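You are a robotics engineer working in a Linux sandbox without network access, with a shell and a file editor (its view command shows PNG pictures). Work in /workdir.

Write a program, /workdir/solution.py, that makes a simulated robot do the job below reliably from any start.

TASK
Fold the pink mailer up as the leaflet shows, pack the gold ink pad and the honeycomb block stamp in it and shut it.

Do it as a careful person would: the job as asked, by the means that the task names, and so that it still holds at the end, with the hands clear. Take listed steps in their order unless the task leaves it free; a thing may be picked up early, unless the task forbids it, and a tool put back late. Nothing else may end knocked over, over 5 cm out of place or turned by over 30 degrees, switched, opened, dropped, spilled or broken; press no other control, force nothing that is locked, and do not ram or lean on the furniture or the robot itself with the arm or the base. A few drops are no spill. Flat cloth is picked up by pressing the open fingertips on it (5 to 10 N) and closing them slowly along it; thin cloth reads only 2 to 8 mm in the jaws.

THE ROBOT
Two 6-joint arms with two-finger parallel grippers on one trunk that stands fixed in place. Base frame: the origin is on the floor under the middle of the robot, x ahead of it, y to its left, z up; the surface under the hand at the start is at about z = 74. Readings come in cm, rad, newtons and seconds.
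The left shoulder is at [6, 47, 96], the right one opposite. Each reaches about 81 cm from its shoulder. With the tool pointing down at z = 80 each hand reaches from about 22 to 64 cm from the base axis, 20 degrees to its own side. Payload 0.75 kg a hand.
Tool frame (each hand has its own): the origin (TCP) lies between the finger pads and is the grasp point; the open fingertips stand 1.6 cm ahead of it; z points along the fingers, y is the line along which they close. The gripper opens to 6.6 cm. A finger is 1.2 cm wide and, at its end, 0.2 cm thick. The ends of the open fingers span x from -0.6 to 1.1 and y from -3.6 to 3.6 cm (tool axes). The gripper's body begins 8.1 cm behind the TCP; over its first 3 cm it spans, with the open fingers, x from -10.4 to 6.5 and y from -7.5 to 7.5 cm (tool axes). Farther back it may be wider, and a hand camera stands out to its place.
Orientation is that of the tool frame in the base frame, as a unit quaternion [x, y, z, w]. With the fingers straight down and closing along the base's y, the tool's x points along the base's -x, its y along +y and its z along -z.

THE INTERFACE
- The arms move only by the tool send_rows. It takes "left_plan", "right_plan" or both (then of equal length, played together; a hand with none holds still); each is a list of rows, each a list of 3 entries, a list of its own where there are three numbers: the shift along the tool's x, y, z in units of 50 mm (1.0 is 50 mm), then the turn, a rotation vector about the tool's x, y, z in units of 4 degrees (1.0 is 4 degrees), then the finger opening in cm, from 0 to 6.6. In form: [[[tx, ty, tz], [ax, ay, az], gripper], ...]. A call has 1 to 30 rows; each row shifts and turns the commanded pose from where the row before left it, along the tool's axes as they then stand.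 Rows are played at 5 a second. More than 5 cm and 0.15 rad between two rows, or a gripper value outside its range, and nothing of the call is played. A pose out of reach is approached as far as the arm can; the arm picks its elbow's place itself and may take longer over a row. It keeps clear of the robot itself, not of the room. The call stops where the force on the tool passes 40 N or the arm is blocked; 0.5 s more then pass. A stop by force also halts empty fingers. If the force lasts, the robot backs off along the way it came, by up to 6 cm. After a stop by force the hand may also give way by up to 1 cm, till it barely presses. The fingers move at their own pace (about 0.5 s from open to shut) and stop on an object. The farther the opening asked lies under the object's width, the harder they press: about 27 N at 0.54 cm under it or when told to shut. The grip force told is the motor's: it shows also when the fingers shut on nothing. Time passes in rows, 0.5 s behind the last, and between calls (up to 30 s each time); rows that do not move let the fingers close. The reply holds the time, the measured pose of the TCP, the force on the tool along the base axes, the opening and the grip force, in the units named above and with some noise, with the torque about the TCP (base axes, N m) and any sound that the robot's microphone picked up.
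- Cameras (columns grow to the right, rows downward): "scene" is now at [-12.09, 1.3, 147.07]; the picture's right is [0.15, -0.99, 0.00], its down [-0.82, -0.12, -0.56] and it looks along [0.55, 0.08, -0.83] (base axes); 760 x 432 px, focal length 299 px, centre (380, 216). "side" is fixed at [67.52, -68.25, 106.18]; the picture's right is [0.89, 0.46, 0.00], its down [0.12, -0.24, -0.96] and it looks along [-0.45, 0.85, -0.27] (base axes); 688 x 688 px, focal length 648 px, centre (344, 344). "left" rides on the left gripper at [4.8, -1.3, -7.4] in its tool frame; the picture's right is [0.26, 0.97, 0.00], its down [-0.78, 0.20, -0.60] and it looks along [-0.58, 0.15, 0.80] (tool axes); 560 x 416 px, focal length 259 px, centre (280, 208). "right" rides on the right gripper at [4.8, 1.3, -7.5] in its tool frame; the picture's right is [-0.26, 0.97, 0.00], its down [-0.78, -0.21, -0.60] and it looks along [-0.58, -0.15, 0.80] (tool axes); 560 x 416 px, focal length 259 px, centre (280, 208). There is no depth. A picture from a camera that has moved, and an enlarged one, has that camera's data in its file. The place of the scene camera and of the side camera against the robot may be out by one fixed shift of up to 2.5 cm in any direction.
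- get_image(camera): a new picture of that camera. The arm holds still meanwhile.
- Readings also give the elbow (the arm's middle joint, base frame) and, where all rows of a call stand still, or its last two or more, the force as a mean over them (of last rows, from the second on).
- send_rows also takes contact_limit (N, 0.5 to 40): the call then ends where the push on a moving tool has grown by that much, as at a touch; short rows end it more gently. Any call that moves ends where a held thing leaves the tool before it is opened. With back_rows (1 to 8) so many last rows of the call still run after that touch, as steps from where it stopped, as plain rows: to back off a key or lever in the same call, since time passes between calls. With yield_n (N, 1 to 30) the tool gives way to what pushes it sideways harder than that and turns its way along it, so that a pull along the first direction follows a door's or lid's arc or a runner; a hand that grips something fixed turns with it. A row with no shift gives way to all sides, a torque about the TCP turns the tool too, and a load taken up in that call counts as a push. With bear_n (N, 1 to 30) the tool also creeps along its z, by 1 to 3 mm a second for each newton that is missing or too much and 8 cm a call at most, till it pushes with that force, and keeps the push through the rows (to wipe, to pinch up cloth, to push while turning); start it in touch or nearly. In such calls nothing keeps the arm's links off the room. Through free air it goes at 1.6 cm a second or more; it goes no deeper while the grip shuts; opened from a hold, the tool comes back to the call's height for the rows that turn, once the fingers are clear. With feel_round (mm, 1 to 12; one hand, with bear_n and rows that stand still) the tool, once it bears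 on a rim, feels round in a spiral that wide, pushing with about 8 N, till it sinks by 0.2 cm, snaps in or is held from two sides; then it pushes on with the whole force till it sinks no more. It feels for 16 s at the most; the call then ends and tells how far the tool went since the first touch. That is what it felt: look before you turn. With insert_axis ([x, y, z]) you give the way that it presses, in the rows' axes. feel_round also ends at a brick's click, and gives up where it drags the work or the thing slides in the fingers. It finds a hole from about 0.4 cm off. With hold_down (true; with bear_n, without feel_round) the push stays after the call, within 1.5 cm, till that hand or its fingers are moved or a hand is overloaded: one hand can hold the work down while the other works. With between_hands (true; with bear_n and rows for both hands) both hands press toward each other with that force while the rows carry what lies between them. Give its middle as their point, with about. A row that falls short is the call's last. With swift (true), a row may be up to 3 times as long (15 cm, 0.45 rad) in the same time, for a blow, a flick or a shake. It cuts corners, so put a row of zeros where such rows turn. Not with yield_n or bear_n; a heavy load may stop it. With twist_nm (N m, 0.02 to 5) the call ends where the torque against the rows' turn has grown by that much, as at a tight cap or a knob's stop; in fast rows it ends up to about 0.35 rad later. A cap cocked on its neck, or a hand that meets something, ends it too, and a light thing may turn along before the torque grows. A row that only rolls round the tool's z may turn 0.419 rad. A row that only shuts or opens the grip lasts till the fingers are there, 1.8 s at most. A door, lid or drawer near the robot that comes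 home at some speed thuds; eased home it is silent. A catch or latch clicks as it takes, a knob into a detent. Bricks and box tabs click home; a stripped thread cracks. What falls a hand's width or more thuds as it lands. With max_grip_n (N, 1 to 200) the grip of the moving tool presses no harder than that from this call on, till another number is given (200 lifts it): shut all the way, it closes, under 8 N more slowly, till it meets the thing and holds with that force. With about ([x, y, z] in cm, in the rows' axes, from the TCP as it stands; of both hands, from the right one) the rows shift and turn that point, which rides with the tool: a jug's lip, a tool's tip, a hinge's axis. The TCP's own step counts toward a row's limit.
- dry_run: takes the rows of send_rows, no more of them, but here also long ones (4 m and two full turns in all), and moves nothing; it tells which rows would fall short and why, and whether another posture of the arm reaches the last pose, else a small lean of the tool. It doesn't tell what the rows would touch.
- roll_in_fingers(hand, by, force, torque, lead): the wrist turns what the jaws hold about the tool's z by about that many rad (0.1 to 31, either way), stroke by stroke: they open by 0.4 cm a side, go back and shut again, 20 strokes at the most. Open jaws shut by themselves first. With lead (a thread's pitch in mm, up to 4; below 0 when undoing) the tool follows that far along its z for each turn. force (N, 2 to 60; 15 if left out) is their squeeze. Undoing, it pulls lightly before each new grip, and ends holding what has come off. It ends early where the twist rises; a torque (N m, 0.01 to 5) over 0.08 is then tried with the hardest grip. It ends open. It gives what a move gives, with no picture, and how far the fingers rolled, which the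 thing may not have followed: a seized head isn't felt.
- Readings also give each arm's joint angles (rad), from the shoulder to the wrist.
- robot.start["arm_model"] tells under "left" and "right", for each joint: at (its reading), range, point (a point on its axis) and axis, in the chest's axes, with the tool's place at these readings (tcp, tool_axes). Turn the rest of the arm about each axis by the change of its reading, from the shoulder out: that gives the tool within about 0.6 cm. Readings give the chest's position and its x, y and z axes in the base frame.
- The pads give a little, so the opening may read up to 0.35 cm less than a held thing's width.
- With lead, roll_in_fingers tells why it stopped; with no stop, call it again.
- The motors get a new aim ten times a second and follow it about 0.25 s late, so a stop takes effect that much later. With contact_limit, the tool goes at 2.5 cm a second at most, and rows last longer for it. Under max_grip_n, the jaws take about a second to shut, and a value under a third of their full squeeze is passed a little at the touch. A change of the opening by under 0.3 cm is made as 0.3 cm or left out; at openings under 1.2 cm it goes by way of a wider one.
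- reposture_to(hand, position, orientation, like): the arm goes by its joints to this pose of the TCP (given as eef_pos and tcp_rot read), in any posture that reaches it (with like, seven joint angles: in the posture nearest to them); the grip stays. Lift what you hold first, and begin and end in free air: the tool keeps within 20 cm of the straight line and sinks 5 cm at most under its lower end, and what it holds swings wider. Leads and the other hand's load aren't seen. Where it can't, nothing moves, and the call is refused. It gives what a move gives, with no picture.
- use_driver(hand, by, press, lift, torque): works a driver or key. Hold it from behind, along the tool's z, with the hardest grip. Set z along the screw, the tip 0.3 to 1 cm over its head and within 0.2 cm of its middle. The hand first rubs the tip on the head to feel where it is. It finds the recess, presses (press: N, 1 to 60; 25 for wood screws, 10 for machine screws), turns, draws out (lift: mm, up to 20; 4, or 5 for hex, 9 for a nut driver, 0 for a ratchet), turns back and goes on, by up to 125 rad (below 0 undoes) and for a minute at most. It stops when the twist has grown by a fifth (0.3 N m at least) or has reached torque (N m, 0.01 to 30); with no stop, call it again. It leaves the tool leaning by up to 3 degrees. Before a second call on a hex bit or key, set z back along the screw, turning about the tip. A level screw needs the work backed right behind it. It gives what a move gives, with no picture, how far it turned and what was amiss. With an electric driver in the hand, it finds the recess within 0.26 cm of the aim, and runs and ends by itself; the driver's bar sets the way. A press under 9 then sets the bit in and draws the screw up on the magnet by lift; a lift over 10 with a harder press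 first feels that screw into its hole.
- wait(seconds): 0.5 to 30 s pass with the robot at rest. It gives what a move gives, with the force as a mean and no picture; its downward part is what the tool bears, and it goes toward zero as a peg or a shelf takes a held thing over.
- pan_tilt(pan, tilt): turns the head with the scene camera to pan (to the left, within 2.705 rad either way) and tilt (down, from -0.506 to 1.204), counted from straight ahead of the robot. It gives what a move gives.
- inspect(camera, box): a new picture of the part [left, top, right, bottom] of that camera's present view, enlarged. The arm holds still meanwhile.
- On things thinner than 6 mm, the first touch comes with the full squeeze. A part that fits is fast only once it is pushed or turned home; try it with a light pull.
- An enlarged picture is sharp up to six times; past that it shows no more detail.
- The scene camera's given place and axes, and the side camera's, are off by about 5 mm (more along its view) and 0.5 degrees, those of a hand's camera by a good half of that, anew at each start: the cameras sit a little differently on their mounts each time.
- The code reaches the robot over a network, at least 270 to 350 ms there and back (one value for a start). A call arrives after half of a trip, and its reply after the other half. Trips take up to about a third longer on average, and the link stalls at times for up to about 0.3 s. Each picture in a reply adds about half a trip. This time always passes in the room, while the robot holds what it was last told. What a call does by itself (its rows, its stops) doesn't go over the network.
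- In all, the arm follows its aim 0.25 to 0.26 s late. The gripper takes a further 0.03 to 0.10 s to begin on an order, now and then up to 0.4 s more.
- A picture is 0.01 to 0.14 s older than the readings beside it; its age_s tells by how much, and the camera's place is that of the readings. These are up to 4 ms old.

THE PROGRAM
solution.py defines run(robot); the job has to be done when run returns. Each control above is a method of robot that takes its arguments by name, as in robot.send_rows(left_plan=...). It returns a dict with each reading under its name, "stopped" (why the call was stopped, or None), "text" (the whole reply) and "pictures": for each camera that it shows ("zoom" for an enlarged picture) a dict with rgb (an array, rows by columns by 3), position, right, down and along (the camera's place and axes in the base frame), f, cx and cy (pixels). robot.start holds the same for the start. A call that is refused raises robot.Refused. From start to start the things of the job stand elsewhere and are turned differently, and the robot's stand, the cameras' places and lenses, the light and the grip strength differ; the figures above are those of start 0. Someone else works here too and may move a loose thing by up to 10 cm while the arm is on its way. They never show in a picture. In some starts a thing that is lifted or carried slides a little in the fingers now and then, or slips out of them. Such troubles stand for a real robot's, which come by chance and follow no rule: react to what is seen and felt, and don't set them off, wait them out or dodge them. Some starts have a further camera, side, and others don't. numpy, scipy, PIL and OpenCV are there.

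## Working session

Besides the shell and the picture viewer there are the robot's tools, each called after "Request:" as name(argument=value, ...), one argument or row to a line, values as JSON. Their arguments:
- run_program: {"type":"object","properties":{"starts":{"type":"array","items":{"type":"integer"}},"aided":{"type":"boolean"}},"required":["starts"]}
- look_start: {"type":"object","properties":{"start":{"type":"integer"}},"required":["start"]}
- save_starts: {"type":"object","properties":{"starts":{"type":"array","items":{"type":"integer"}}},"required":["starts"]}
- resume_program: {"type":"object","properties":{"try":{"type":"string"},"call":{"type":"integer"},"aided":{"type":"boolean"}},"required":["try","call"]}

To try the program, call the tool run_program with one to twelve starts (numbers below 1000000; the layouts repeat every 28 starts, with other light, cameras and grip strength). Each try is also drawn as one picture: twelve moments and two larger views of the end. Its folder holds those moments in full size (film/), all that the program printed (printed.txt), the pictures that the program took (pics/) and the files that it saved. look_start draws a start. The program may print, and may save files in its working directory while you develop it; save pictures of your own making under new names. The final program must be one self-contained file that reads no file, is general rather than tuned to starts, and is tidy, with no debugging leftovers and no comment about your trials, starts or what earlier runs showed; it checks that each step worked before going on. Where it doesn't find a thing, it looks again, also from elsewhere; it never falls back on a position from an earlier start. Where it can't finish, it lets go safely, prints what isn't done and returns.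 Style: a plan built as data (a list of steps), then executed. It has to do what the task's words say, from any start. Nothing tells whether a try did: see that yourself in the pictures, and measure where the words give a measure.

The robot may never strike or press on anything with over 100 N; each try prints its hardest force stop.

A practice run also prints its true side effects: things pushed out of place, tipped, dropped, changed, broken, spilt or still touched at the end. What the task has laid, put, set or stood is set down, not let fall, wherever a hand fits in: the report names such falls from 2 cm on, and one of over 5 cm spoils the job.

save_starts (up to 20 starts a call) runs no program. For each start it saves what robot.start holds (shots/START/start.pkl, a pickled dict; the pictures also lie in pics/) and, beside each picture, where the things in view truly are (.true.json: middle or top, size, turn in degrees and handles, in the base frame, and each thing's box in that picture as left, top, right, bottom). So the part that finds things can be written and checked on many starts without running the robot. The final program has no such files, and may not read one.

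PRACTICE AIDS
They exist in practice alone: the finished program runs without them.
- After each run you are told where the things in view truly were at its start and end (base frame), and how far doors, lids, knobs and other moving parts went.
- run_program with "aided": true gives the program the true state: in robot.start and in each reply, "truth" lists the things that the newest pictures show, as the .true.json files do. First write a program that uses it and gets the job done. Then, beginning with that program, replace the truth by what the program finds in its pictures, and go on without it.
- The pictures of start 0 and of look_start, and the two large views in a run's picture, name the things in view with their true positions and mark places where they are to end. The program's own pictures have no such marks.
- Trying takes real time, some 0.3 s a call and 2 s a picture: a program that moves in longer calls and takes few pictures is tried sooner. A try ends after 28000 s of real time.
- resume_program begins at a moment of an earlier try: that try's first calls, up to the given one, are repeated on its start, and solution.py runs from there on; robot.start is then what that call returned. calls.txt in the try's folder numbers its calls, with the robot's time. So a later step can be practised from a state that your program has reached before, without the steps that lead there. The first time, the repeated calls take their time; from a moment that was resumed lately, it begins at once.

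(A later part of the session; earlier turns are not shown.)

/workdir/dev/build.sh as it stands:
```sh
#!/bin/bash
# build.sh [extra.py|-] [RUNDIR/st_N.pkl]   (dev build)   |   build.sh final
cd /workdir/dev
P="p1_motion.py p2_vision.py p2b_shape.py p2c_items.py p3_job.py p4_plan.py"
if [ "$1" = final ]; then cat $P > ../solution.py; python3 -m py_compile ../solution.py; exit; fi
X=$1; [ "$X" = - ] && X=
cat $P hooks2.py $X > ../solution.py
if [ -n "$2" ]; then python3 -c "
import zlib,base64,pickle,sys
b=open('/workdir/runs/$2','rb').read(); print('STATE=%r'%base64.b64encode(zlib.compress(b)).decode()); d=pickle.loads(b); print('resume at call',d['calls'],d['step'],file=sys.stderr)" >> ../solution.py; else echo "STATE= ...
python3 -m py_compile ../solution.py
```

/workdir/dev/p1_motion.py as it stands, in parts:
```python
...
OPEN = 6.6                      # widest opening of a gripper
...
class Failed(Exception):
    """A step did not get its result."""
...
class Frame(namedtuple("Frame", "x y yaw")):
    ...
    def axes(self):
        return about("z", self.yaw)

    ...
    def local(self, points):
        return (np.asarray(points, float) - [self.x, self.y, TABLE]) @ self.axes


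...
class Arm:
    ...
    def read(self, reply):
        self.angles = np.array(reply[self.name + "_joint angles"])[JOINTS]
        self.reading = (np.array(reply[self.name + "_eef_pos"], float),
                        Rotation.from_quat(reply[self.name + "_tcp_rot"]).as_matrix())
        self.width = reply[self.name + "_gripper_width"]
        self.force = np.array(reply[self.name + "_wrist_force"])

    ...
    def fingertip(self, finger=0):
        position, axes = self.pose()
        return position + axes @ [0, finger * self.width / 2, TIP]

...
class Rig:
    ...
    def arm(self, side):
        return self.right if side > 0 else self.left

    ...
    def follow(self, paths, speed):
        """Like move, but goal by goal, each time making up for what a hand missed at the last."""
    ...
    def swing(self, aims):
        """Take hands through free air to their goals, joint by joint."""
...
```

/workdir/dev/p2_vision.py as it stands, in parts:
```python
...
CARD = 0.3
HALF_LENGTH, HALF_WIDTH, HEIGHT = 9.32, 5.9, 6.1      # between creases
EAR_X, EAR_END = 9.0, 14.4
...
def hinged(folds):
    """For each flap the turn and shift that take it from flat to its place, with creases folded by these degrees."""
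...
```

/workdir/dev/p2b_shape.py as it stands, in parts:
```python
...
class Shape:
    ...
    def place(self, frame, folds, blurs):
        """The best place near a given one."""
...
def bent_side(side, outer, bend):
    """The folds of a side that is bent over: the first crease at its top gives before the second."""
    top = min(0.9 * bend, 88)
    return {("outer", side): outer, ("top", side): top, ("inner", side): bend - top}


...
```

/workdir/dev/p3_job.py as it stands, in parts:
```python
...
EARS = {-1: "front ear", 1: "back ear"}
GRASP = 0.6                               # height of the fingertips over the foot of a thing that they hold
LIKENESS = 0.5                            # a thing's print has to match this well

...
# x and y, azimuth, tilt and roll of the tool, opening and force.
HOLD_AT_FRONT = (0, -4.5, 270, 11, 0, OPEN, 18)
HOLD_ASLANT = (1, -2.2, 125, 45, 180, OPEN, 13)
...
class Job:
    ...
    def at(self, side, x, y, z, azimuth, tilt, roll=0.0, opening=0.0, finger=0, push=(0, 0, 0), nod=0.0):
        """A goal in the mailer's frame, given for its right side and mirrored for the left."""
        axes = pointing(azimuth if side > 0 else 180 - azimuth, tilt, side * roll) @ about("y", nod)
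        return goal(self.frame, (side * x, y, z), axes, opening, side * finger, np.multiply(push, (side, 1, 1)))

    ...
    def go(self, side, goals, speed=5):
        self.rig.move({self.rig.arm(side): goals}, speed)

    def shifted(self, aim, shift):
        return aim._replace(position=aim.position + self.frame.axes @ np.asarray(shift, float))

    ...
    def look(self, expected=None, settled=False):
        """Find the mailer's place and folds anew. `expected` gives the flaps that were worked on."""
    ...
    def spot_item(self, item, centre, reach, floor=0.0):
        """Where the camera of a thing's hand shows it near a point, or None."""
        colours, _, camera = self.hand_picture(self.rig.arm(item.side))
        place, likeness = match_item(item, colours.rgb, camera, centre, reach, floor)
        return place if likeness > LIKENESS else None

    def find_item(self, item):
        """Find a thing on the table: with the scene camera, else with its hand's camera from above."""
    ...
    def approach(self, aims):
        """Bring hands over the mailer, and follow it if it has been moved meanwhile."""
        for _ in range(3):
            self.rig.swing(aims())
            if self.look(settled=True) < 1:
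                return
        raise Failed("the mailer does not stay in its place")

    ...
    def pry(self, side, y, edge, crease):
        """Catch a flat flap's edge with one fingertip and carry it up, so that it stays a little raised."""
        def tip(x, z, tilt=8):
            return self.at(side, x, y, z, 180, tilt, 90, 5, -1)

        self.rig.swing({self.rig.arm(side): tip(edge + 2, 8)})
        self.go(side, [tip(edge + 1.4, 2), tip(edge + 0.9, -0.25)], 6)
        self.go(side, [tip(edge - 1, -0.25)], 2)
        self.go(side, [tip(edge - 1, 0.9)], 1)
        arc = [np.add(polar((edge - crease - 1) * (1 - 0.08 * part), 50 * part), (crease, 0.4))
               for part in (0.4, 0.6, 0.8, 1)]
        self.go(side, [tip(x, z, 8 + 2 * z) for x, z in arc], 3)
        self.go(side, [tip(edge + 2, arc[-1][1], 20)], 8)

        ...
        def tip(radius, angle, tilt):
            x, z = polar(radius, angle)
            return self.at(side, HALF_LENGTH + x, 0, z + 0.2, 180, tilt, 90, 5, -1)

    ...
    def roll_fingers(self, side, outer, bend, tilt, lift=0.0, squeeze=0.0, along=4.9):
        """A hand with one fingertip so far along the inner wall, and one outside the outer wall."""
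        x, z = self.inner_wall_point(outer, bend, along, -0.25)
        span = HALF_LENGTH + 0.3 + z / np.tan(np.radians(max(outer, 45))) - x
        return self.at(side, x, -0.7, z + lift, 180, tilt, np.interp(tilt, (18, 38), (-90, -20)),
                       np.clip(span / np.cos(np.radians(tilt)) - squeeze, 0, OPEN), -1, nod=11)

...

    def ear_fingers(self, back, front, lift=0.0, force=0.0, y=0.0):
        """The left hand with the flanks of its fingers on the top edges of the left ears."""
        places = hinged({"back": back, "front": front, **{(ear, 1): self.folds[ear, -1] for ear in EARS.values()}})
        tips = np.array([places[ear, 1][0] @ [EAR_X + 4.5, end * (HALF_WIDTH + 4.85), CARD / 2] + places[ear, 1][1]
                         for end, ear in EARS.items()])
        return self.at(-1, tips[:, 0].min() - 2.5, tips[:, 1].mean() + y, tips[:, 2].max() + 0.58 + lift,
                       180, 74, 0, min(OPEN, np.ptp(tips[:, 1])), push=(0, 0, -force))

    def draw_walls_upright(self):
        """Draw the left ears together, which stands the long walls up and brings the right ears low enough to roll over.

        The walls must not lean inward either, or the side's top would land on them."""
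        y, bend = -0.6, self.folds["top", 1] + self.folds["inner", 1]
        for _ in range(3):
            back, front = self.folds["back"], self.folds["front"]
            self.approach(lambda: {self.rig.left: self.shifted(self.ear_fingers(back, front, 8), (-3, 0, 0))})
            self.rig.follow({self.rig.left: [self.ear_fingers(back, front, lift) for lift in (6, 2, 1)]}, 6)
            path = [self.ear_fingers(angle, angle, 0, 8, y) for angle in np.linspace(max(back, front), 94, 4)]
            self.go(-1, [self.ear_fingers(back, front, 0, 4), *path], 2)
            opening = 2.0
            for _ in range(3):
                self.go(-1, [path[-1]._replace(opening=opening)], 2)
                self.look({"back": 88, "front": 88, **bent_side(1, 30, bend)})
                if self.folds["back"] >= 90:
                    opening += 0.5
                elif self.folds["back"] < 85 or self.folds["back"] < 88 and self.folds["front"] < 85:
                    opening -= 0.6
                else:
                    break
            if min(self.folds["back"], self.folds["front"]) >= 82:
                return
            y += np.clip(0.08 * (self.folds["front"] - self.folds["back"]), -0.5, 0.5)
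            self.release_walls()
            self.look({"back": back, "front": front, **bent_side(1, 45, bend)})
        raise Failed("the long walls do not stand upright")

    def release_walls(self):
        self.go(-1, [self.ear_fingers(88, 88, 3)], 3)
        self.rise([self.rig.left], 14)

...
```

```bash
cd /workdir/dev
python3 - <<'P'
import re
s=open('p3_job.py').read()
s=s.replace("HOLD_AT_FRONT = (0, -4.5, 270, 11, 0, OPEN, 18)","HOLD_AT_FRONT = (0, -3.2, 270, 11, 0, OPEN, 18)")
s=s.replace("""        self.rig.swing({self.rig.arm(side): tip(edge + 2, 8)})
        self.go(side, [tip(edge + 1.4, 2), tip(edge + 0.9, -0.25)], 6)
        self.go(side, [tip(edge - 1, -0.25)], 2)
        self.go(side, [tip(edge - 1, 0.9)], 1)
""","""        arm = self.rig.arm(side)
        self.rig.swing({arm: tip(edge + 2, 8)})
        self.go(side, [tip(edge + 1.4, 2), tip(edge + 0.8, -0.25)], 6)
        for z in (-0.25, -0.1, 0.05, 0.2):        # a fingertip that sticks to the table is eased off it
            self.go(side, [tip(edge - 1, z)] * 2, 2)
            if side * self.frame.local(arm.fingertip(-side))[0] < edge + 0.4:
                break
        self.go(side, [tip(edge - 1, 0.9)], 1)
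""")
old=s[s.index("    def draw_walls_upright(self):"):s.index("    def release_walls(self):")]
new='''    def draw_walls_upright(self):
        """Draw the left ears together, which stands the long walls up and brings the right ears low enough to roll over.

        The walls must not lean inward either, or the side's top would land on them."""
        bend = self.folds["top", 1] + self.folds["inner", 1]
        for _ in range(3):
            back, front = self.folds["back"], self.folds["front"]
            self.approach(lambda: {self.rig.left: self.shifted(self.ear_fingers(back, front, 8), (-3, 0, 0))})
            self.rig.follow({self.rig.left: [self.ear_fingers(back, front, lift) for lift in (6, 2, 1)]}, 6)
            path = [self.ear_fingers(angle, angle, 0, 8, -0.7) for angle in np.linspace(max(back, front), 94, 4)]
            self.go(-1, [self.ear_fingers(back, front, 0, 4), *path], 2)
            grip = path[-1]._replace(opening=2.0)
            for _ in range(5):
                self.go(-1, [grip], 2)
                self.look({"back": 88, "front": 88, **bent_side(1, 30, bend)})
                short = UPRIGHT - np.array([self.folds["back"], self.folds["front"]])
                if np.abs(short).max() < 2.2:
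                    return
                grip = self.shifted(grip, (0, np.clip(0.07 * (short[1] - short[0]), -0.5, 0.5), 0))
                grip = grip._replace(opening=np.clip(grip.opening - np.clip(0.1 * short.sum(), -0.6, 0.6), 0.6, OPEN))
            if -3 < short.min() and short.max() < 5:
                return
            self.release_walls()
            self.look({"back": back, "front": front, **bent_side(1, 45, bend)})
        raise Failed("the long walls do not stand upright")

'''
s=s.replace(old,new)
s=s.replace("LIKENESS = 0.5 ","UPRIGHT = 87.0                            # the long walls' fold while a side is rolled over their ears\nLIKENESS = 0.5 ")
s=s.replace("max(outer, 45)","max(outer, 15)")
open('p3_job.py','w').write(s)
P
cat x13.py; ./build.sh x13.py 083_start0/st_555.pkl
```

```text
UNTIL='roll the right side over and lock it'
_mp=make_plan
def make_plan(j): return [s._replace(tries=1) for s in _mp(j)]resume at call 555 roll the right side over and lock it
```

Request:
resume_program(
  try="083_start0",
  call=555,
  aided=true,
)

```text
start 0: the program ran to its end; ended at 950 s after 101 calls; force stops 1, the hardest at 40 N; side effects: none; picture: runs/085_start0/film.png
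truly, at the start (base frame, cm): pink mailer middle [25.8, 13.6, 74.1], turned -64.0 degrees; gold ink pad middle [34.8, 40.5, 74.9], turned 41.0 degrees; pink mailer inside top [26.1, 13.8, 74.3], turned -64.0 degrees; honeycomb block stamp middle [31.3, -25.3, 74.9], turned 76.0 degrees; pink mailer right wall top middle [32.8, -0.5, 74.1], turned to 0.0 degrees (shut 90.0, open 0.0); pink mailer right inner wall middle [34.2, -3.5, 74.1], turned to 0.0 degrees (shut 90.0, open 0.0); pink mailer right outer wall middle [31.3, 2.5, 74.1], turned to -0.0 degrees (shut 90.0, open 0.0); pink mailer right front ear middle [23.0, -0.7, 74.1], turned to -0.0 degrees (shut 90.0, open 0.0); pink mailer right back ear middle [38.8, 7.1, 74.1], turned to 0.0 degrees (shut 90.0, open 0.0); pink mailer left lid wing middle [37.1, 30.9, 74.1], turned to 0.0 degrees (shut 90.0, open 0.0); pink mailer front wall middle [17.8, 9.7, 74.1], turned to 0.0 degrees (shut 90.0, open 0.0); pink mailer left back ear middle [28.5, 27.9, 74.1], turned to 0.0 degrees (shut 90.0, open 0.0); pink mailer back wall middle [33.8, 17.6, 74.1], turned to -0.0 degrees (shut 90.0, open 0.0); pink mailer right lid wing middle [46.4, 12.1, 74.1], turned to 0.0 degrees (shut 90.0, open 0.0); pink mailer tuck flap middle [49.2, 25.2, 74.1], turned to -0.0 degrees (shut 90.0, open 0.0); napkin middle [58.0, 61.1, 76.7], its own corners [[47.9, 71.7, 78.5], [51.7, 58.0, 74.0], [67.2, 51.6, 74.8], [73.1, 59.7, 75.5]], 23% lying open
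truly, at the end (base frame, cm): pink mailer middle [30.2, -0.3, 74.1], turned -90.0 degrees; gold ink pad middle [34.8, 40.5, 74.9], turned 41.0 degrees; pink mailer inside top [30.6, -0.3, 74.3], turned -90.0 degrees; honeycomb block stamp middle [36.2, -36.4, 74.9], turned 75.0 degrees; pink mailer right inner wall middle [30.3, -16.8, 80.7], turned to 9.8 degrees (shut 90.0, open 0.0); pink mailer right wall top middle [30.3, -14.8, 78.0], turned to 7.0 degrees (shut 90.0, open 0.0); pink mailer left inner wall middle [30.0, 18.8, 74.2], turned to 0.0 degrees (shut 90.0, open 0.0); pink mailer right lid wing middle [41.9, -10.6, 84.6], turned to -8.9 degrees (shut 90.0, open 0.0); pink mailer left wall top middle [30.0, 15.5, 74.2], turned to 0.4 degrees (shut 90.0, open 0.0); pink mailer left lid wing middle [41.4, 10.3, 84.8], turned to 0.1 degrees (shut 90.0, open 0.0); pink mailer right outer wall middle [30.3, -12.1, 76.0], turned to 36.8 degrees (shut 90.0, open 0.0); pink mailer right front ear middle [25.9, -9.9, 77.7], turned to 77.9 degrees (shut 90.0, open 0.0); pink mailer right back ear middle [35.2, -10.0, 77.9], turned to 74.0 degrees (shut 90.0, open 0.0); pink mailer left back ear middle [35.4, 10.2, 77.7], turned to 56.3 degrees (shut 90.0, open 0.0); pink mailer left front ear middle [25.5, 9.8, 77.7], turned to 63.5 degrees (shut 90.0, open 0.0); pink mailer left outer wall middle [30.1, 12.1, 74.2], turned to 0.1 degrees (shut 90.0, open 0.0)
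truly, parts that move: pink mailer right wall top turns from 90 (shut) to 0 (open) degrees: 0 at the start, 0 to 20.3 on the way, 7 at the end; pink mailer right inner wall turns from 90 (shut) to 0 (open) degrees: 0 at the start, -0.1 to 24 on the way, 9.8 at the end; pink mailer right outer wall turns from 90 (shut) to 0 (open) degrees: -0 at the start, -0 to 95.3 on the way, 36.8 at the end; pink mailer right front ear turns from 90 (shut) to 0 (open) degrees: -0 at the start, -14.7 to 149.3 on the way, 77.9 at the end; pink mailer right back ear turns from 90 (shut) to 0 (open) degrees: 0 at the start, -15.1 to 142.8 on the way, 74 at the end; pink mailer left lid wing turns from 90 (shut) to 0 (open) degrees: 0 at the start, 0 to 0.2 on the way, 0.1 at the end; pink mailer front wall turns from 90 (shut) to 0 (open) degrees: 0 at the start, 0 to 134.4 on the way, 71.9 at the end; pink mailer left back ear turns from 90 (shut) to 0 (open) degrees: 0 at the start, -0.6 to 140.1 on the way, 56.3 at the end
UNDONE: roll the right side over and lock it | repeated: [] lid -0.9
```

```bash
cd /workdir/dev; cat > d.sh <<'E'
#!/bin/bash
./s.sh "$@" | sed 's/| [0-9.]* [0-9.-]* 74.[0-9] -[0-9]* t0/|/; s/draw_walls_upright/draw/; s/ the commanded pose is now the measured one//; s/(the readings are from after the stop);//' | cut -c1-170
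E
chmod +x d.sh; ./d.sh 085_start0 0
```

```text
STEP 555 roll the right side over and lock it
LOOK 558 q0.42 [38.1 2.1 -95.6] err [0.1 0.1 0.2]
560 draw | Rfe=78 Rbe=74 F=71 Lbe=72 B=62 Lfe=81 | l[-7.3 -0.1 12.4] e[-0.2 -0.8 -0.7] F[-3 -5 4] w6.59
562 draw | | l[-7.1 0.4 9] e[-0.2 -0.7 -0.5] F[-2 -5 4] w6.59
564 draw | | l[-7 0.6 8.1] e[-0.1 -0.8 -0.5] F[-1 -5 5] w6.59
566 draw | Rfe=87 F=91 Lbe=68 B=79 Lfe=77 | l[-7.5 -0.2 6.1] e[-0.4 0.4 0.8] F[-7 -8 27] w2.15
568 draw | | l[-7.5 -0.2 6.2] e[-0.4 0.4 0.9] F[-5 -7 28] w2.15
LOOK 569 q0.19 [38.2 2.4 -95.8] err [0.3 0.3 0.4] B=78 F=90 Rout=33 Rtop=22 Rin=2
571 draw | | 38.7 2.3 74.3 -96 t1 l[-7.4 -0.5 5.9] e[-0.5 0.7 0.6] F[2 8 15] w1.29
LOOK 572 q0.30 [38.2 2.3 -95.9] err [0.3 0.3 0.3] B=66 F=93 Rout=38 Rtop=12 Rin=1
574 draw | B=67 | 38.6 2.3 74.3 -96 t1 l[-7.5 -0.8 5.8] e[-0.6 0.9 0.6] F[2 10 12] w0.67
LOOK 575 q0.32 [38.1 2.4 -95.6] err [0.3 0.3 0.1] B=65 F=93 Rout=38 Rtop=12 Rin=1
577 draw | | 38.0 2.4 74.2 -96 t1 l[-7.6 -1.3 5.7] e[-0.7 0.7 0.5] F[1 9 14] w0.44
LOOK 578 q0.22 [37.5 2.5 -95] err [0.3 0.3 0.6] B=64 F=93 Rout=31 Rtop=22 Rin=2
580 draw | | 38.0 2.4 74.3 -95 t1 l[-7.6 -0.7 5.7] e[-0.8 1.1 0.4] F[1 10 12] w0.41
LOOK 581 q0.31 [37.5 2.5 -94.8] err [0.2 0.3 0.5] B=64 F=93 Rout=38 Rtop=12 Rin=1
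583 release_walls | Rfe=78 F=74 Lbe=62 B=61 Lfe=72 | l[-7.4 -0.7 7.7] e[-0.4 -0.8 -1] F[-1 -2 -5] w3.33
LOOK 586 q0.36 [35.4 2.2 -97.9] err [0.1 0.1 -0.2] B=60 F=75 Rout=40 Rtop=12 Rin=1
LOOK 589 q0.37 [35.4 2.2 -97.9] err [0.1 0.1 -0.2]
591 draw | | l[-8 0.3 12.3] e[-0.2 -0.6 -0.7] F[-3 -6 3] w6.59
593 draw | | l[-7.9 0.7 8.9] e[-0.2 -0.6 -0.5] F[-2 -5 4] w6.59
595 draw | | l[-7.8 0.8 7.9] e[-0.2 -0.7 -0.5] F[-2 -5 5] w6.59
597 draw | Rfe=88 F=92 Lbe=50 B=66 Lfe=58 | 33.4 1.5 74.3 -103 t1 l[-8 -0.8 5.4] e[-0.2 -0.2 0.1] F[-5 -5 21] w2.89
599 draw | Lbe=56 | 33.4 1.5 74.2 -103 t1 l[-8 -0.9 5.2] e[-0.2 -0.4 -0.1] F[-4 -5 21] w2.04
LOOK 601 q0.26 [32.9 1.5 -102.9] err [0.3 0.3 0.1] B=63 F=93 Rout=31 Rtop=21 Rin=2
603 draw | Lout=2 | 33.4 1.5 74.4 -103 t2 l[-9.2 0.6 5] e[-0.2 0.1 -0.3] F[2 8 7] w1.33
LOOK 604 q0.19 [33.1 1.6 -102.1] err [0.5 0.4 0.9] B=63 F=91 Rout=31 Rtop=21 Rin=2
606 draw | | 33.2 1.6 74.6 -103 t3 l[-9.2 0.1 4.9] e[-0.4 0.1 -0.3] F[1 8 6] w0.78
LOOK 607 q0.15 [33 1.8 -101.3] err [0.5 0.5 1.6] B=63 F=91 Rout=31 Rtop=21 Rin=2
609 draw | Rout=37 Rfe=79 F=75 Lfe=63 | l[-9.1 -1.1 4.2] e[-0.4 -0.8 -1] F[0 1 3] w0.52
LOOK 610 q0.29 [32.3 1.6 -101.6] err [0.2 0.2 0] B=63 F=75 Rout=31 Rtop=21 Rin=2
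612 draw | B=64 | l[-9.6 -1.1 3.8] e[-0.6 -0.9 -1.5] F[-1 3 -2] w0.52
LOOK 613 q0.31 [32.1 1.5 -100.2] err [0.2 0.1 0.2] B=63 F=75 Rout=31 Rtop=21 Rin=2
615 release_walls | F=70 B=62 Lout=0 | l[-8.7 -0.7 7.7] e[-0.3 -0.8 -1] F[-1 -2 -5] w4.25
LOOK 618 q0.35 [31.4 1.2 -97.1] err [0 0.2 -0.2] B=60 F=72 Rout=40 Rtop=7 Rin=1
LOOK 621 q0.35 [31.4 1.2 -97.1] err [0 0.2 -0.2]
623 draw | | l[-8.6 0.2 12.2] e[-0.2 -0.6 -0.6] F[-3 -4 4] w6.59
625 draw | | l[-8.3 0.6 8.8] e[-0.2 -0.6 -0.4] F[-2 -4 4] w6.59
627 draw | | l[-8.3 0.7 7.8] e[-0.1 -0.6 -0.4] F[-2 -4 5] w6.59
629 draw | Rfe=85 F=90 Lbe=49 B=64 Lout=4 Lfe=45 | 31.0 0.1 74.7 -96 t4 l[-8.7 -0.6 5] e[-0.4 0 -0.3] F[-5 -2 18] w3.11
631 draw | Rfe=78 F=74 Lbe=56 Lout=0 Lfe=63 | l[-8.8 -1 3.8] e[-0.4 -0.5 -1.5] F[0 0 3] w2.00
LOOK 632 q0.26 [30.5 -0.1 -95] err [0.2 0 0.7] B=63 F=75 Rout=30 Rtop=22 Rin=2
634 draw | | l[-10.5 -1.1 3.2] e[-0.8 -1 -2] F[1 3 -3] w1.41
LOOK 635 q0.27 [30.3 -0.3 -93.4] err [0.2 0 0.4] B=63 F=75 Rout=30 Rtop=24 Rin=2
637 draw | | l[-10.7 -1.1 3.3] e[-0.8 -1 -1.9] F[1 3 -5] w0.81
LOOK 638 q0.26 [30.2 -0.3 -92.1] err [0.2 0 0.6] B=63 F=73 Rout=30 Rtop=22 Rin=2
640 draw | | l[-10.8 -1.2 3.3] e[-0.8 -1 -1.9] F[1 3 -7] w0.63
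LOOK 641 q0.27 [30.1 -0.4 -91.6] err [0.2 0 0.7] B=63 F=73 Rout=30 Rtop=22 Rin=2
643 draw | | l[-10.9 -1.4 3.4] e[-0.9 -0.9 -1.9] F[1 4 -6] w0.59
LOOK 644 q0.25 [30 -0.4 -90.5] err [0.3 0 0.6] B=63 F=72 Rout=30 Rtop=22 Rin=2
646 release_walls | F=72 | l[-9 -0.5 8] e[-0.4 -0.6 -0.7] F[1 3 -7] w4.40
LOOK 649 q0.20 [29.3 -0.4 -89.6] err [-0.1 0.1 -0.3] B=60 F=75 Rout=45 Rtop=0 Rin=0
Could not roll the right side over and lock it: the long walls do not stand upright
651 back_off | Rtop=7 Rin=10 | l[-17.8 -0.5 14.9] e[-0.2 -0.8 -0.4] F[4 4 -6] w5.37
LOOK 656 q-0.11 [28.9 -0.5 -91.2] err [-0.6 0.1 -1.9] Rout=45 Rtop=0 Rin=0 B=60 F=75
Cannot go on: the mailer is not clearly seen
```

```bash
cd /workdir/dev; python3 - <<'P'
s=open('p3_job.py').read()
old=s[s.index("    def ear_fingers(self"):s.index("    def release_walls(self):")]
new='''    def ear_fingers(self, back, front, lift=0.0, force=0.0, lean=0.0):
        """The left hand with the flanks of its fingers on the top edges of the left ears.

        Leaning it by some degrees stands the back wall up that much farther than the front wall."""
        places = hinged({"back": back, "front": front, **{(ear, 1): self.folds[ear, -1] for ear in EARS.values()}})
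        tips = np.array([places[ear, 1][0] @ [EAR_X + 4.5, end * (HALF_WIDTH + 4.85), CARD / 2] + places[ear, 1][1]
                         for end, ear in EARS.items()])
        return self.at(-1, tips[:, 0].min() - 2.5, tips[:, 1].mean() - 0.04 * lean, tips[:, 2].max() + 0.58 + lift,
                       180, 74, lean, min(OPEN, np.ptp(tips[:, 1])), push=(0, 0, -force))

    def draw_walls_upright(self):
        """Draw the left ears together, which stands the long walls up and brings the right ears low enough to roll over.

        The walls must not lean inward either, or the side's top would land on them."""
        arm, bend = self.rig.left, self.folds["top", 1] + self.folds["inner", 1]
        for _ in range(3):
            back, front = self.folds["back"], self.folds["front"]
            self.approach(lambda: {arm: self.shifted(self.ear_fingers(back, front, 8), (-3, 0, 0))})
            self.rig.follow({arm: [self.ear_fingers(back, front, lift) for lift in (6, 2, 1, 0.6)]}, 6)
            trim = self.frame.axes.T @ (arm.aim().position - self.ear_fingers(back, front, 0.6).position) * (1, 1, 0)
            path = [self.ear_fingers(back, front, 0, 4)] + [self.ear_fingers(angle, angle, 0, 8, 4)
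                                                           for angle in np.linspace(max(back, front), 94, 4)]
            opening, lean = 2.4, 4.0
            self.go(-1, [self.shifted(aim._replace(opening=max(aim.opening, opening)), trim - (0, 0.4 * (number > 0), 0))
                         for number, aim in enumerate(path)], 2)
            for _ in range(6):
                self.go(-1, [self.shifted(self.ear_fingers(94, 94, 0, 8, lean)._replace(opening=opening), trim - (0, 0.4, 0))], 2)
                self.look({"back": 88, "front": 88, **bent_side(1, 30, bend)})
                short = UPRIGHT - np.array([self.folds["back"], self.folds["front"]])
                if np.abs(short).max() < 2.2 or short.max() > 15:
                    break
                lean = np.clip(lean + np.clip(short[0] - short[1], -8, 8), -15, 20)
                opening = np.clip(opening - np.clip(0.1 * short.sum(), -0.6, 0.6), 0.6, OPEN)
            if -3 < short.min() and short.max() < 5:
                return
            self.release_walls()
            self.look({"back": back, "front": front, **bent_side(1, 45, bend)})
        raise Failed("the long walls do not stand upright")

'''
s=s.replace(old,new)
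open('p3_job.py','w').write(s)
P
./build.sh x13.py 083_start0/st_555.pkl
```

```text
resume at call 555 roll the right side over and lock it
```

Request:
resume_program(
  try="083_start0",
  call=555,
  aided=true,
)

```text
start 0: the program ran to its end; ended at 893 s after 56 calls; force stops 0; side effects: none; picture: runs/086_start0/film.png
truly, at the start (base frame, cm): pink mailer middle [25.8, 13.6, 74.1], turned -64.0 degrees; gold ink pad middle [34.8, 40.5, 74.9], turned 41.0 degrees; pink mailer inside top [26.1, 13.8, 74.3], turned -64.0 degrees; honeycomb block stamp middle [31.3, -25.3, 74.9], turned 76.0 degrees; pink mailer right wall top middle [32.8, -0.5, 74.1], turned to 0.0 degrees (shut 90.0, open 0.0); pink mailer right inner wall middle [34.2, -3.5, 74.1], turned to 0.0 degrees (shut 90.0, open 0.0); pink mailer right outer wall middle [31.3, 2.5, 74.1], turned to -0.0 degrees (shut 90.0, open 0.0); pink mailer right front ear middle [23.0, -0.7, 74.1], turned to -0.0 degrees (shut 90.0, open 0.0); pink mailer right back ear middle [38.8, 7.1, 74.1], turned to 0.0 degrees (shut 90.0, open 0.0); pink mailer left lid wing middle [37.1, 30.9, 74.1], turned to 0.0 degrees (shut 90.0, open 0.0); pink mailer front wall middle [17.8, 9.7, 74.1], turned to 0.0 degrees (shut 90.0, open 0.0); pink mailer left back ear middle [28.5, 27.9, 74.1], turned to 0.0 degrees (shut 90.0, open 0.0); pink mailer back wall middle [33.8, 17.6, 74.1], turned to -0.0 degrees (shut 90.0, open 0.0); pink mailer right lid wing middle [46.4, 12.1, 74.1], turned to 0.0 degrees (shut 90.0, open 0.0); pink mailer tuck flap middle [49.2, 25.2, 74.1], turned to -0.0 degrees (shut 90.0, open 0.0); napkin middle [58.0, 61.1, 76.7], its own corners [[47.9, 71.7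, 78.5], [51.7, 58.0, 74.0], [67.2, 51.6, 74.8], [73.1, 59.7, 75.5]], 23% lying open
truly, at the end (base frame, cm): pink mailer middle [38.6, 2.1, 74.1], turned -95.0 degrees; gold ink pad middle [34.8, 40.5, 74.9], turned 41.0 degrees; pink mailer inside top [38.9, 2.0, 74.3], turned -95.0 degrees; honeycomb block stamp middle [36.2, -36.4, 74.9], turned 75.0 degrees; pink mailer left inner wall middle [40.3, 21.1, 74.2], turned to -0.0 degrees (shut 90.0, open 0.0); pink mailer left wall top middle [40.0, 17.8, 74.2], turned to -0.1 degrees (shut 90.0, open 0.0); pink mailer left lid wing middle [45.7, 11.9, 86.1], turned to 0.1 degrees (shut 90.0, open 0.0); pink mailer right lid wing middle [44.2, -8.9, 86.1], turned to -8.8 degrees (shut 90.0, open 0.0); pink mailer left front ear middle [35.9, 12.0, 77.2], turned to 75.3 degrees (shut 90.0, open 0.0); pink mailer left outer wall middle [39.7, 14.4, 74.2], turned to 0.4 degrees (shut 90.0, open 0.0); pink mailer right wall top middle [37.7, -6.9, 80.3], turned to 80.3 degrees (shut 90.0, open 0.0); pink mailer left back ear middle [43.0, 11.8, 77.1], turned to 66.4 degrees (shut 90.0, open 0.0); pink mailer right front ear middle [34.3, -6.6, 77.2], turned to 89.5 degrees (shut 90.0, open 0.0); pink mailer right outer wall middle [37.7, -7.2, 77.2], turned to 89.6 degrees (shut 90.0, open 0.0); pink mailer right inner wall middle [37.8, -6.5, 77.4], turned to 98.9 degrees (shut 90.0, open 0.0); pink mailer right back ear middle [41.1, -7.2, 77.1], turned to 89.5 degrees (shut 90.0, open 0.0)
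truly, parts that move: pink mailer right wall top turns from 90 (shut) to 0 (open) degrees: 0 at the start, 0 to 96.5 on the way, 80.3 at the end; pink mailer right inner wall turns from 90 (shut) to 0 (open) degrees: 0 at the start, 0 to 114 on the way, 98.9 at the end; pink mailer right outer wall turns from 90 (shut) to 0 (open) degrees: -0 at the start, -0 to 90.4 on the way, 89.6 at the end; pink mailer right front ear turns from 90 (shut) to 0 (open) degrees: -0 at the start, -0 to 90 on the way, 89.5 at the end; pink mailer right back ear turns from 90 (shut) to 0 (open) degrees: 0 at the start, 0 to 90 on the way, 89.5 at the end; pink mailer left lid wing turns from 90 (shut) to 0 (open) degrees: 0 at the start, 0 to 0.1 on the way, 0.1 at the end; pink mailer front wall turns from 90 (shut) to 0 (open) degrees: 0 at the start, 0 to 86.5 on the way, 86.5 at the end; pink mailer left back ear turns from 90 (shut) to 0 (open) degrees: 0 at the start, 0 to 81.2 on the way, 66.4 at the end
ALL DONE | repeated: [] lid -0.5
```

```bash
cd /workdir/dev; ./d.sh 086_start0 0 | head -50
```

```text
STEP 555 roll the right side over and lock it
LOOK 558 q0.42 [38.1 2.1 -95.6] err [0.1 0.1 0.2]
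560 draw | Rfe=78 Rbe=74 F=71 Lbe=72 B=62 Lfe=81 | l[-7.3 -0.1 12.3] e[-0.2 -0.7 -0.7] F[-3 -5 4] w6.59
562 draw | | l[-7.1 0.4 9.1] e[-0.2 -0.8 -0.5] F[-2 -5 4] w6.59
564 draw | | l[-7 0.5 8.1] e[-0.1 -0.8 -0.5] F[-2 -5 5] w6.59
566 draw | | l[-7.3 0.8 7.6] e[-0.3 -0.6 -0.6] F[-1 -6 3] w6.59
568 draw | Rfe=80 Rbe=88 F=86 Lbe=75 B=92 | l[-7.1 0 6] e[-0.1 -0.2 0.8] F[-5 -10 28] w2.15
570 draw | | l[-7.1 0.1 6] e[-0.1 -0.2 0.8] F[-5 -10 27] w2.15
LOOK 571 q0.31 [38.3 2.1 -95.2] err [0.2 0.1 0.5] B=91 F=87 Rout=30 Rtop=25 Rin=2
573 draw | Rbe=82 Lbe=76 B=87 Lfe=83 | l[-6.9 0.2 6.3] e[-0.2 -0.2 1] F[-9 -11 28] w2.55
LOOK 574 q0.44 [38.4 2 -95.6] err [0.2 0.1 0.5] B=87 F=85 Rout=33 Rtop=21 Rin=2
578 curl_side | Rtop=8 Rin=10 Rout=38 Lbe=78 Lfe=85 | r[20 -2.7 4.6] e[-0.5 -0.2 0.1] F[5 -4 2] w3.66
580 curl_side | Rtop=82 Rin=22 Rout=90 Rfe=90 Rbe=90 Rwing=-9 | r[7.3 -0.6 4.6] e[-0.3 0.1 0.1] F[9 -4 3] w6.55
582 press_tabs_home | Rtop=96 Rin=63 Lbe=80 Lfe=88 | r[8.3 -0.2 3.2] e[0.1 0.5 0.4] F[-1 1 9] w2.04
584 pinch | Rtop=83 Rin=82 | r[8.4 -0.2 3.2] e[0.1 0.4 0.2] F[-1 1 7] w1.66
586 pinch | Rtop=74 Rin=96 | r[8.6 -0.2 3.3] e[0.2 0.4 0.3] F[0 1 8] w1.33
588 pinch | Rtop=70 Rin=106 | r[8.7 -0.2 3.3] e[0.1 0.4 0.2] F[0 3 6] w1.11
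590 pinch | Rtop=66 Rin=111 | r[8.7 -0.2 3.3] e[0 0.4 0.2] F[-3 5 4] w1.15
592 pinch | Rtop=60 Rin=114 | r[8.6 -0.1 3.4] e[-0.1 0.5 0.4] F[-4 5 4] w1.29
594 pinch | Rtop=73 Rin=107 | r[8.8 -0.2 3.2] e[0.1 0.4 0.1] F[5 -1 11] w1.00
![596] heard: click, click
596 pinch | Rtop=80 Rin=100 | r[8.9 -0.2 3.2] e[0.1 0.4 0.3] F[7 -1 13] w0.89
598 pinch | | r[8.9 -0.2 3.2] e[0 0.4 -0] F[6 0 9] w0.85
600 let_go | | r[8.4 -0.7 3.3] e[-0.4 -0.1 0] F[5 -3 1] w2.96
602 leave_side_wall | | r[8.8 -1.2 12.2] e[-0.1 -0.5 -0.8] F[1 0 -5] w2.96
604 release_walls | Lbe=66 Lfe=75 | l[-7.3 -0.8 7.4] e[-0.4 -0.8 -1.3] F[4 5 -6] w3.11
LOOK 611 q0.44 [38 1.9 -94.6] err [0.2 0.1 0.4] Rout=90 Rtop=81 Rin=99 B=88 F=88
```

```bash
cd /workdir/dev; python3 - <<'P'
s=open('p3_job.py').read()
old=s[s.index("    def draw_walls_upright(self):"):s.index("    def release_walls(self):")]
new='''    def draw_walls_upright(self):
        """Draw the left ears together, which stands the long walls up and brings the right ears low enough to roll over.

        The walls must not lean inward either, or the side's top would land on them."""
        def drawing(angle, lean, opening):
            aim = self.ear_fingers(angle, angle, 0, 8, lean)
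            return self.shifted(aim._replace(opening=max(aim.opening, opening) if angle < 94 else opening), trim - (0, 0.4, 0))

        arm, bend = self.rig.left, self.folds["top", 1] + self.folds["inner", 1]
        for _ in range(3):
            back, front = self.folds["back"], self.folds["front"]
            self.approach(lambda: {arm: self.shifted(self.ear_fingers(back, front, 8), (-3, 0, 0))})
            self.rig.follow({arm: [self.ear_fingers(back, front, lift) for lift in (6, 2, 1, 0.6)]}, 6)
            trim = self.frame.axes.T @ (arm.aim().position - self.ear_fingers(back, front, 0.6).position) * (1, 1, 0)
            lean, opening = 2.0, 2.3
            self.go(-1, [self.shifted(self.ear_fingers(back, front, 0, 4), trim)]
                    + [drawing(angle, lean, opening) for angle in np.linspace(max(back, front), 94, 4)[:-1]], 2)
            for _ in range(6):
                self.go(-1, [drawing(94, lean, opening)] * 2, 2)
                self.look({"back": 88, "front": 88, **bent_side(1, 30, bend)})
                short = UPRIGHT - np.array([self.folds["back"], self.folds["front"]])
                if np.abs(short).max() < 2.2 or short.max() > 15:
                    break
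                lean = np.clip(lean + np.clip(short[0] - short[1], -8, 8), -15, 20)
                opening = np.clip(opening - np.clip(0.1 * short.sum(), -0.6, 0.6), 0.6, OPEN)
            if -3 < short.min() and short.max() < 5:
                return
            self.release_walls()
            self.look({"back": back, "front": front, **bent_side(1, 45, bend), **{(ear, -1): 70 for ear in EARS.values()}})
        raise Failed("the long walls do not stand upright")

'''
s=s.replace(old,new)
s=s.replace("""        return place if likeness > LIKENESS else None

    def find_item""","""        expected = np.hypot(place.x - centre[0], place.y - centre[1]) < 1
        return place if likeness > LIKENESS - 0.15 * expected else None

    def find_item""")
open('p3_job.py','w').write(s)
P
./build.sh; python3 mock.py 1 | tail -3
```

```text
4 (-2, -2, 5) []
5 (0, 2, 5) []
6 (0, -2, -5) []
```

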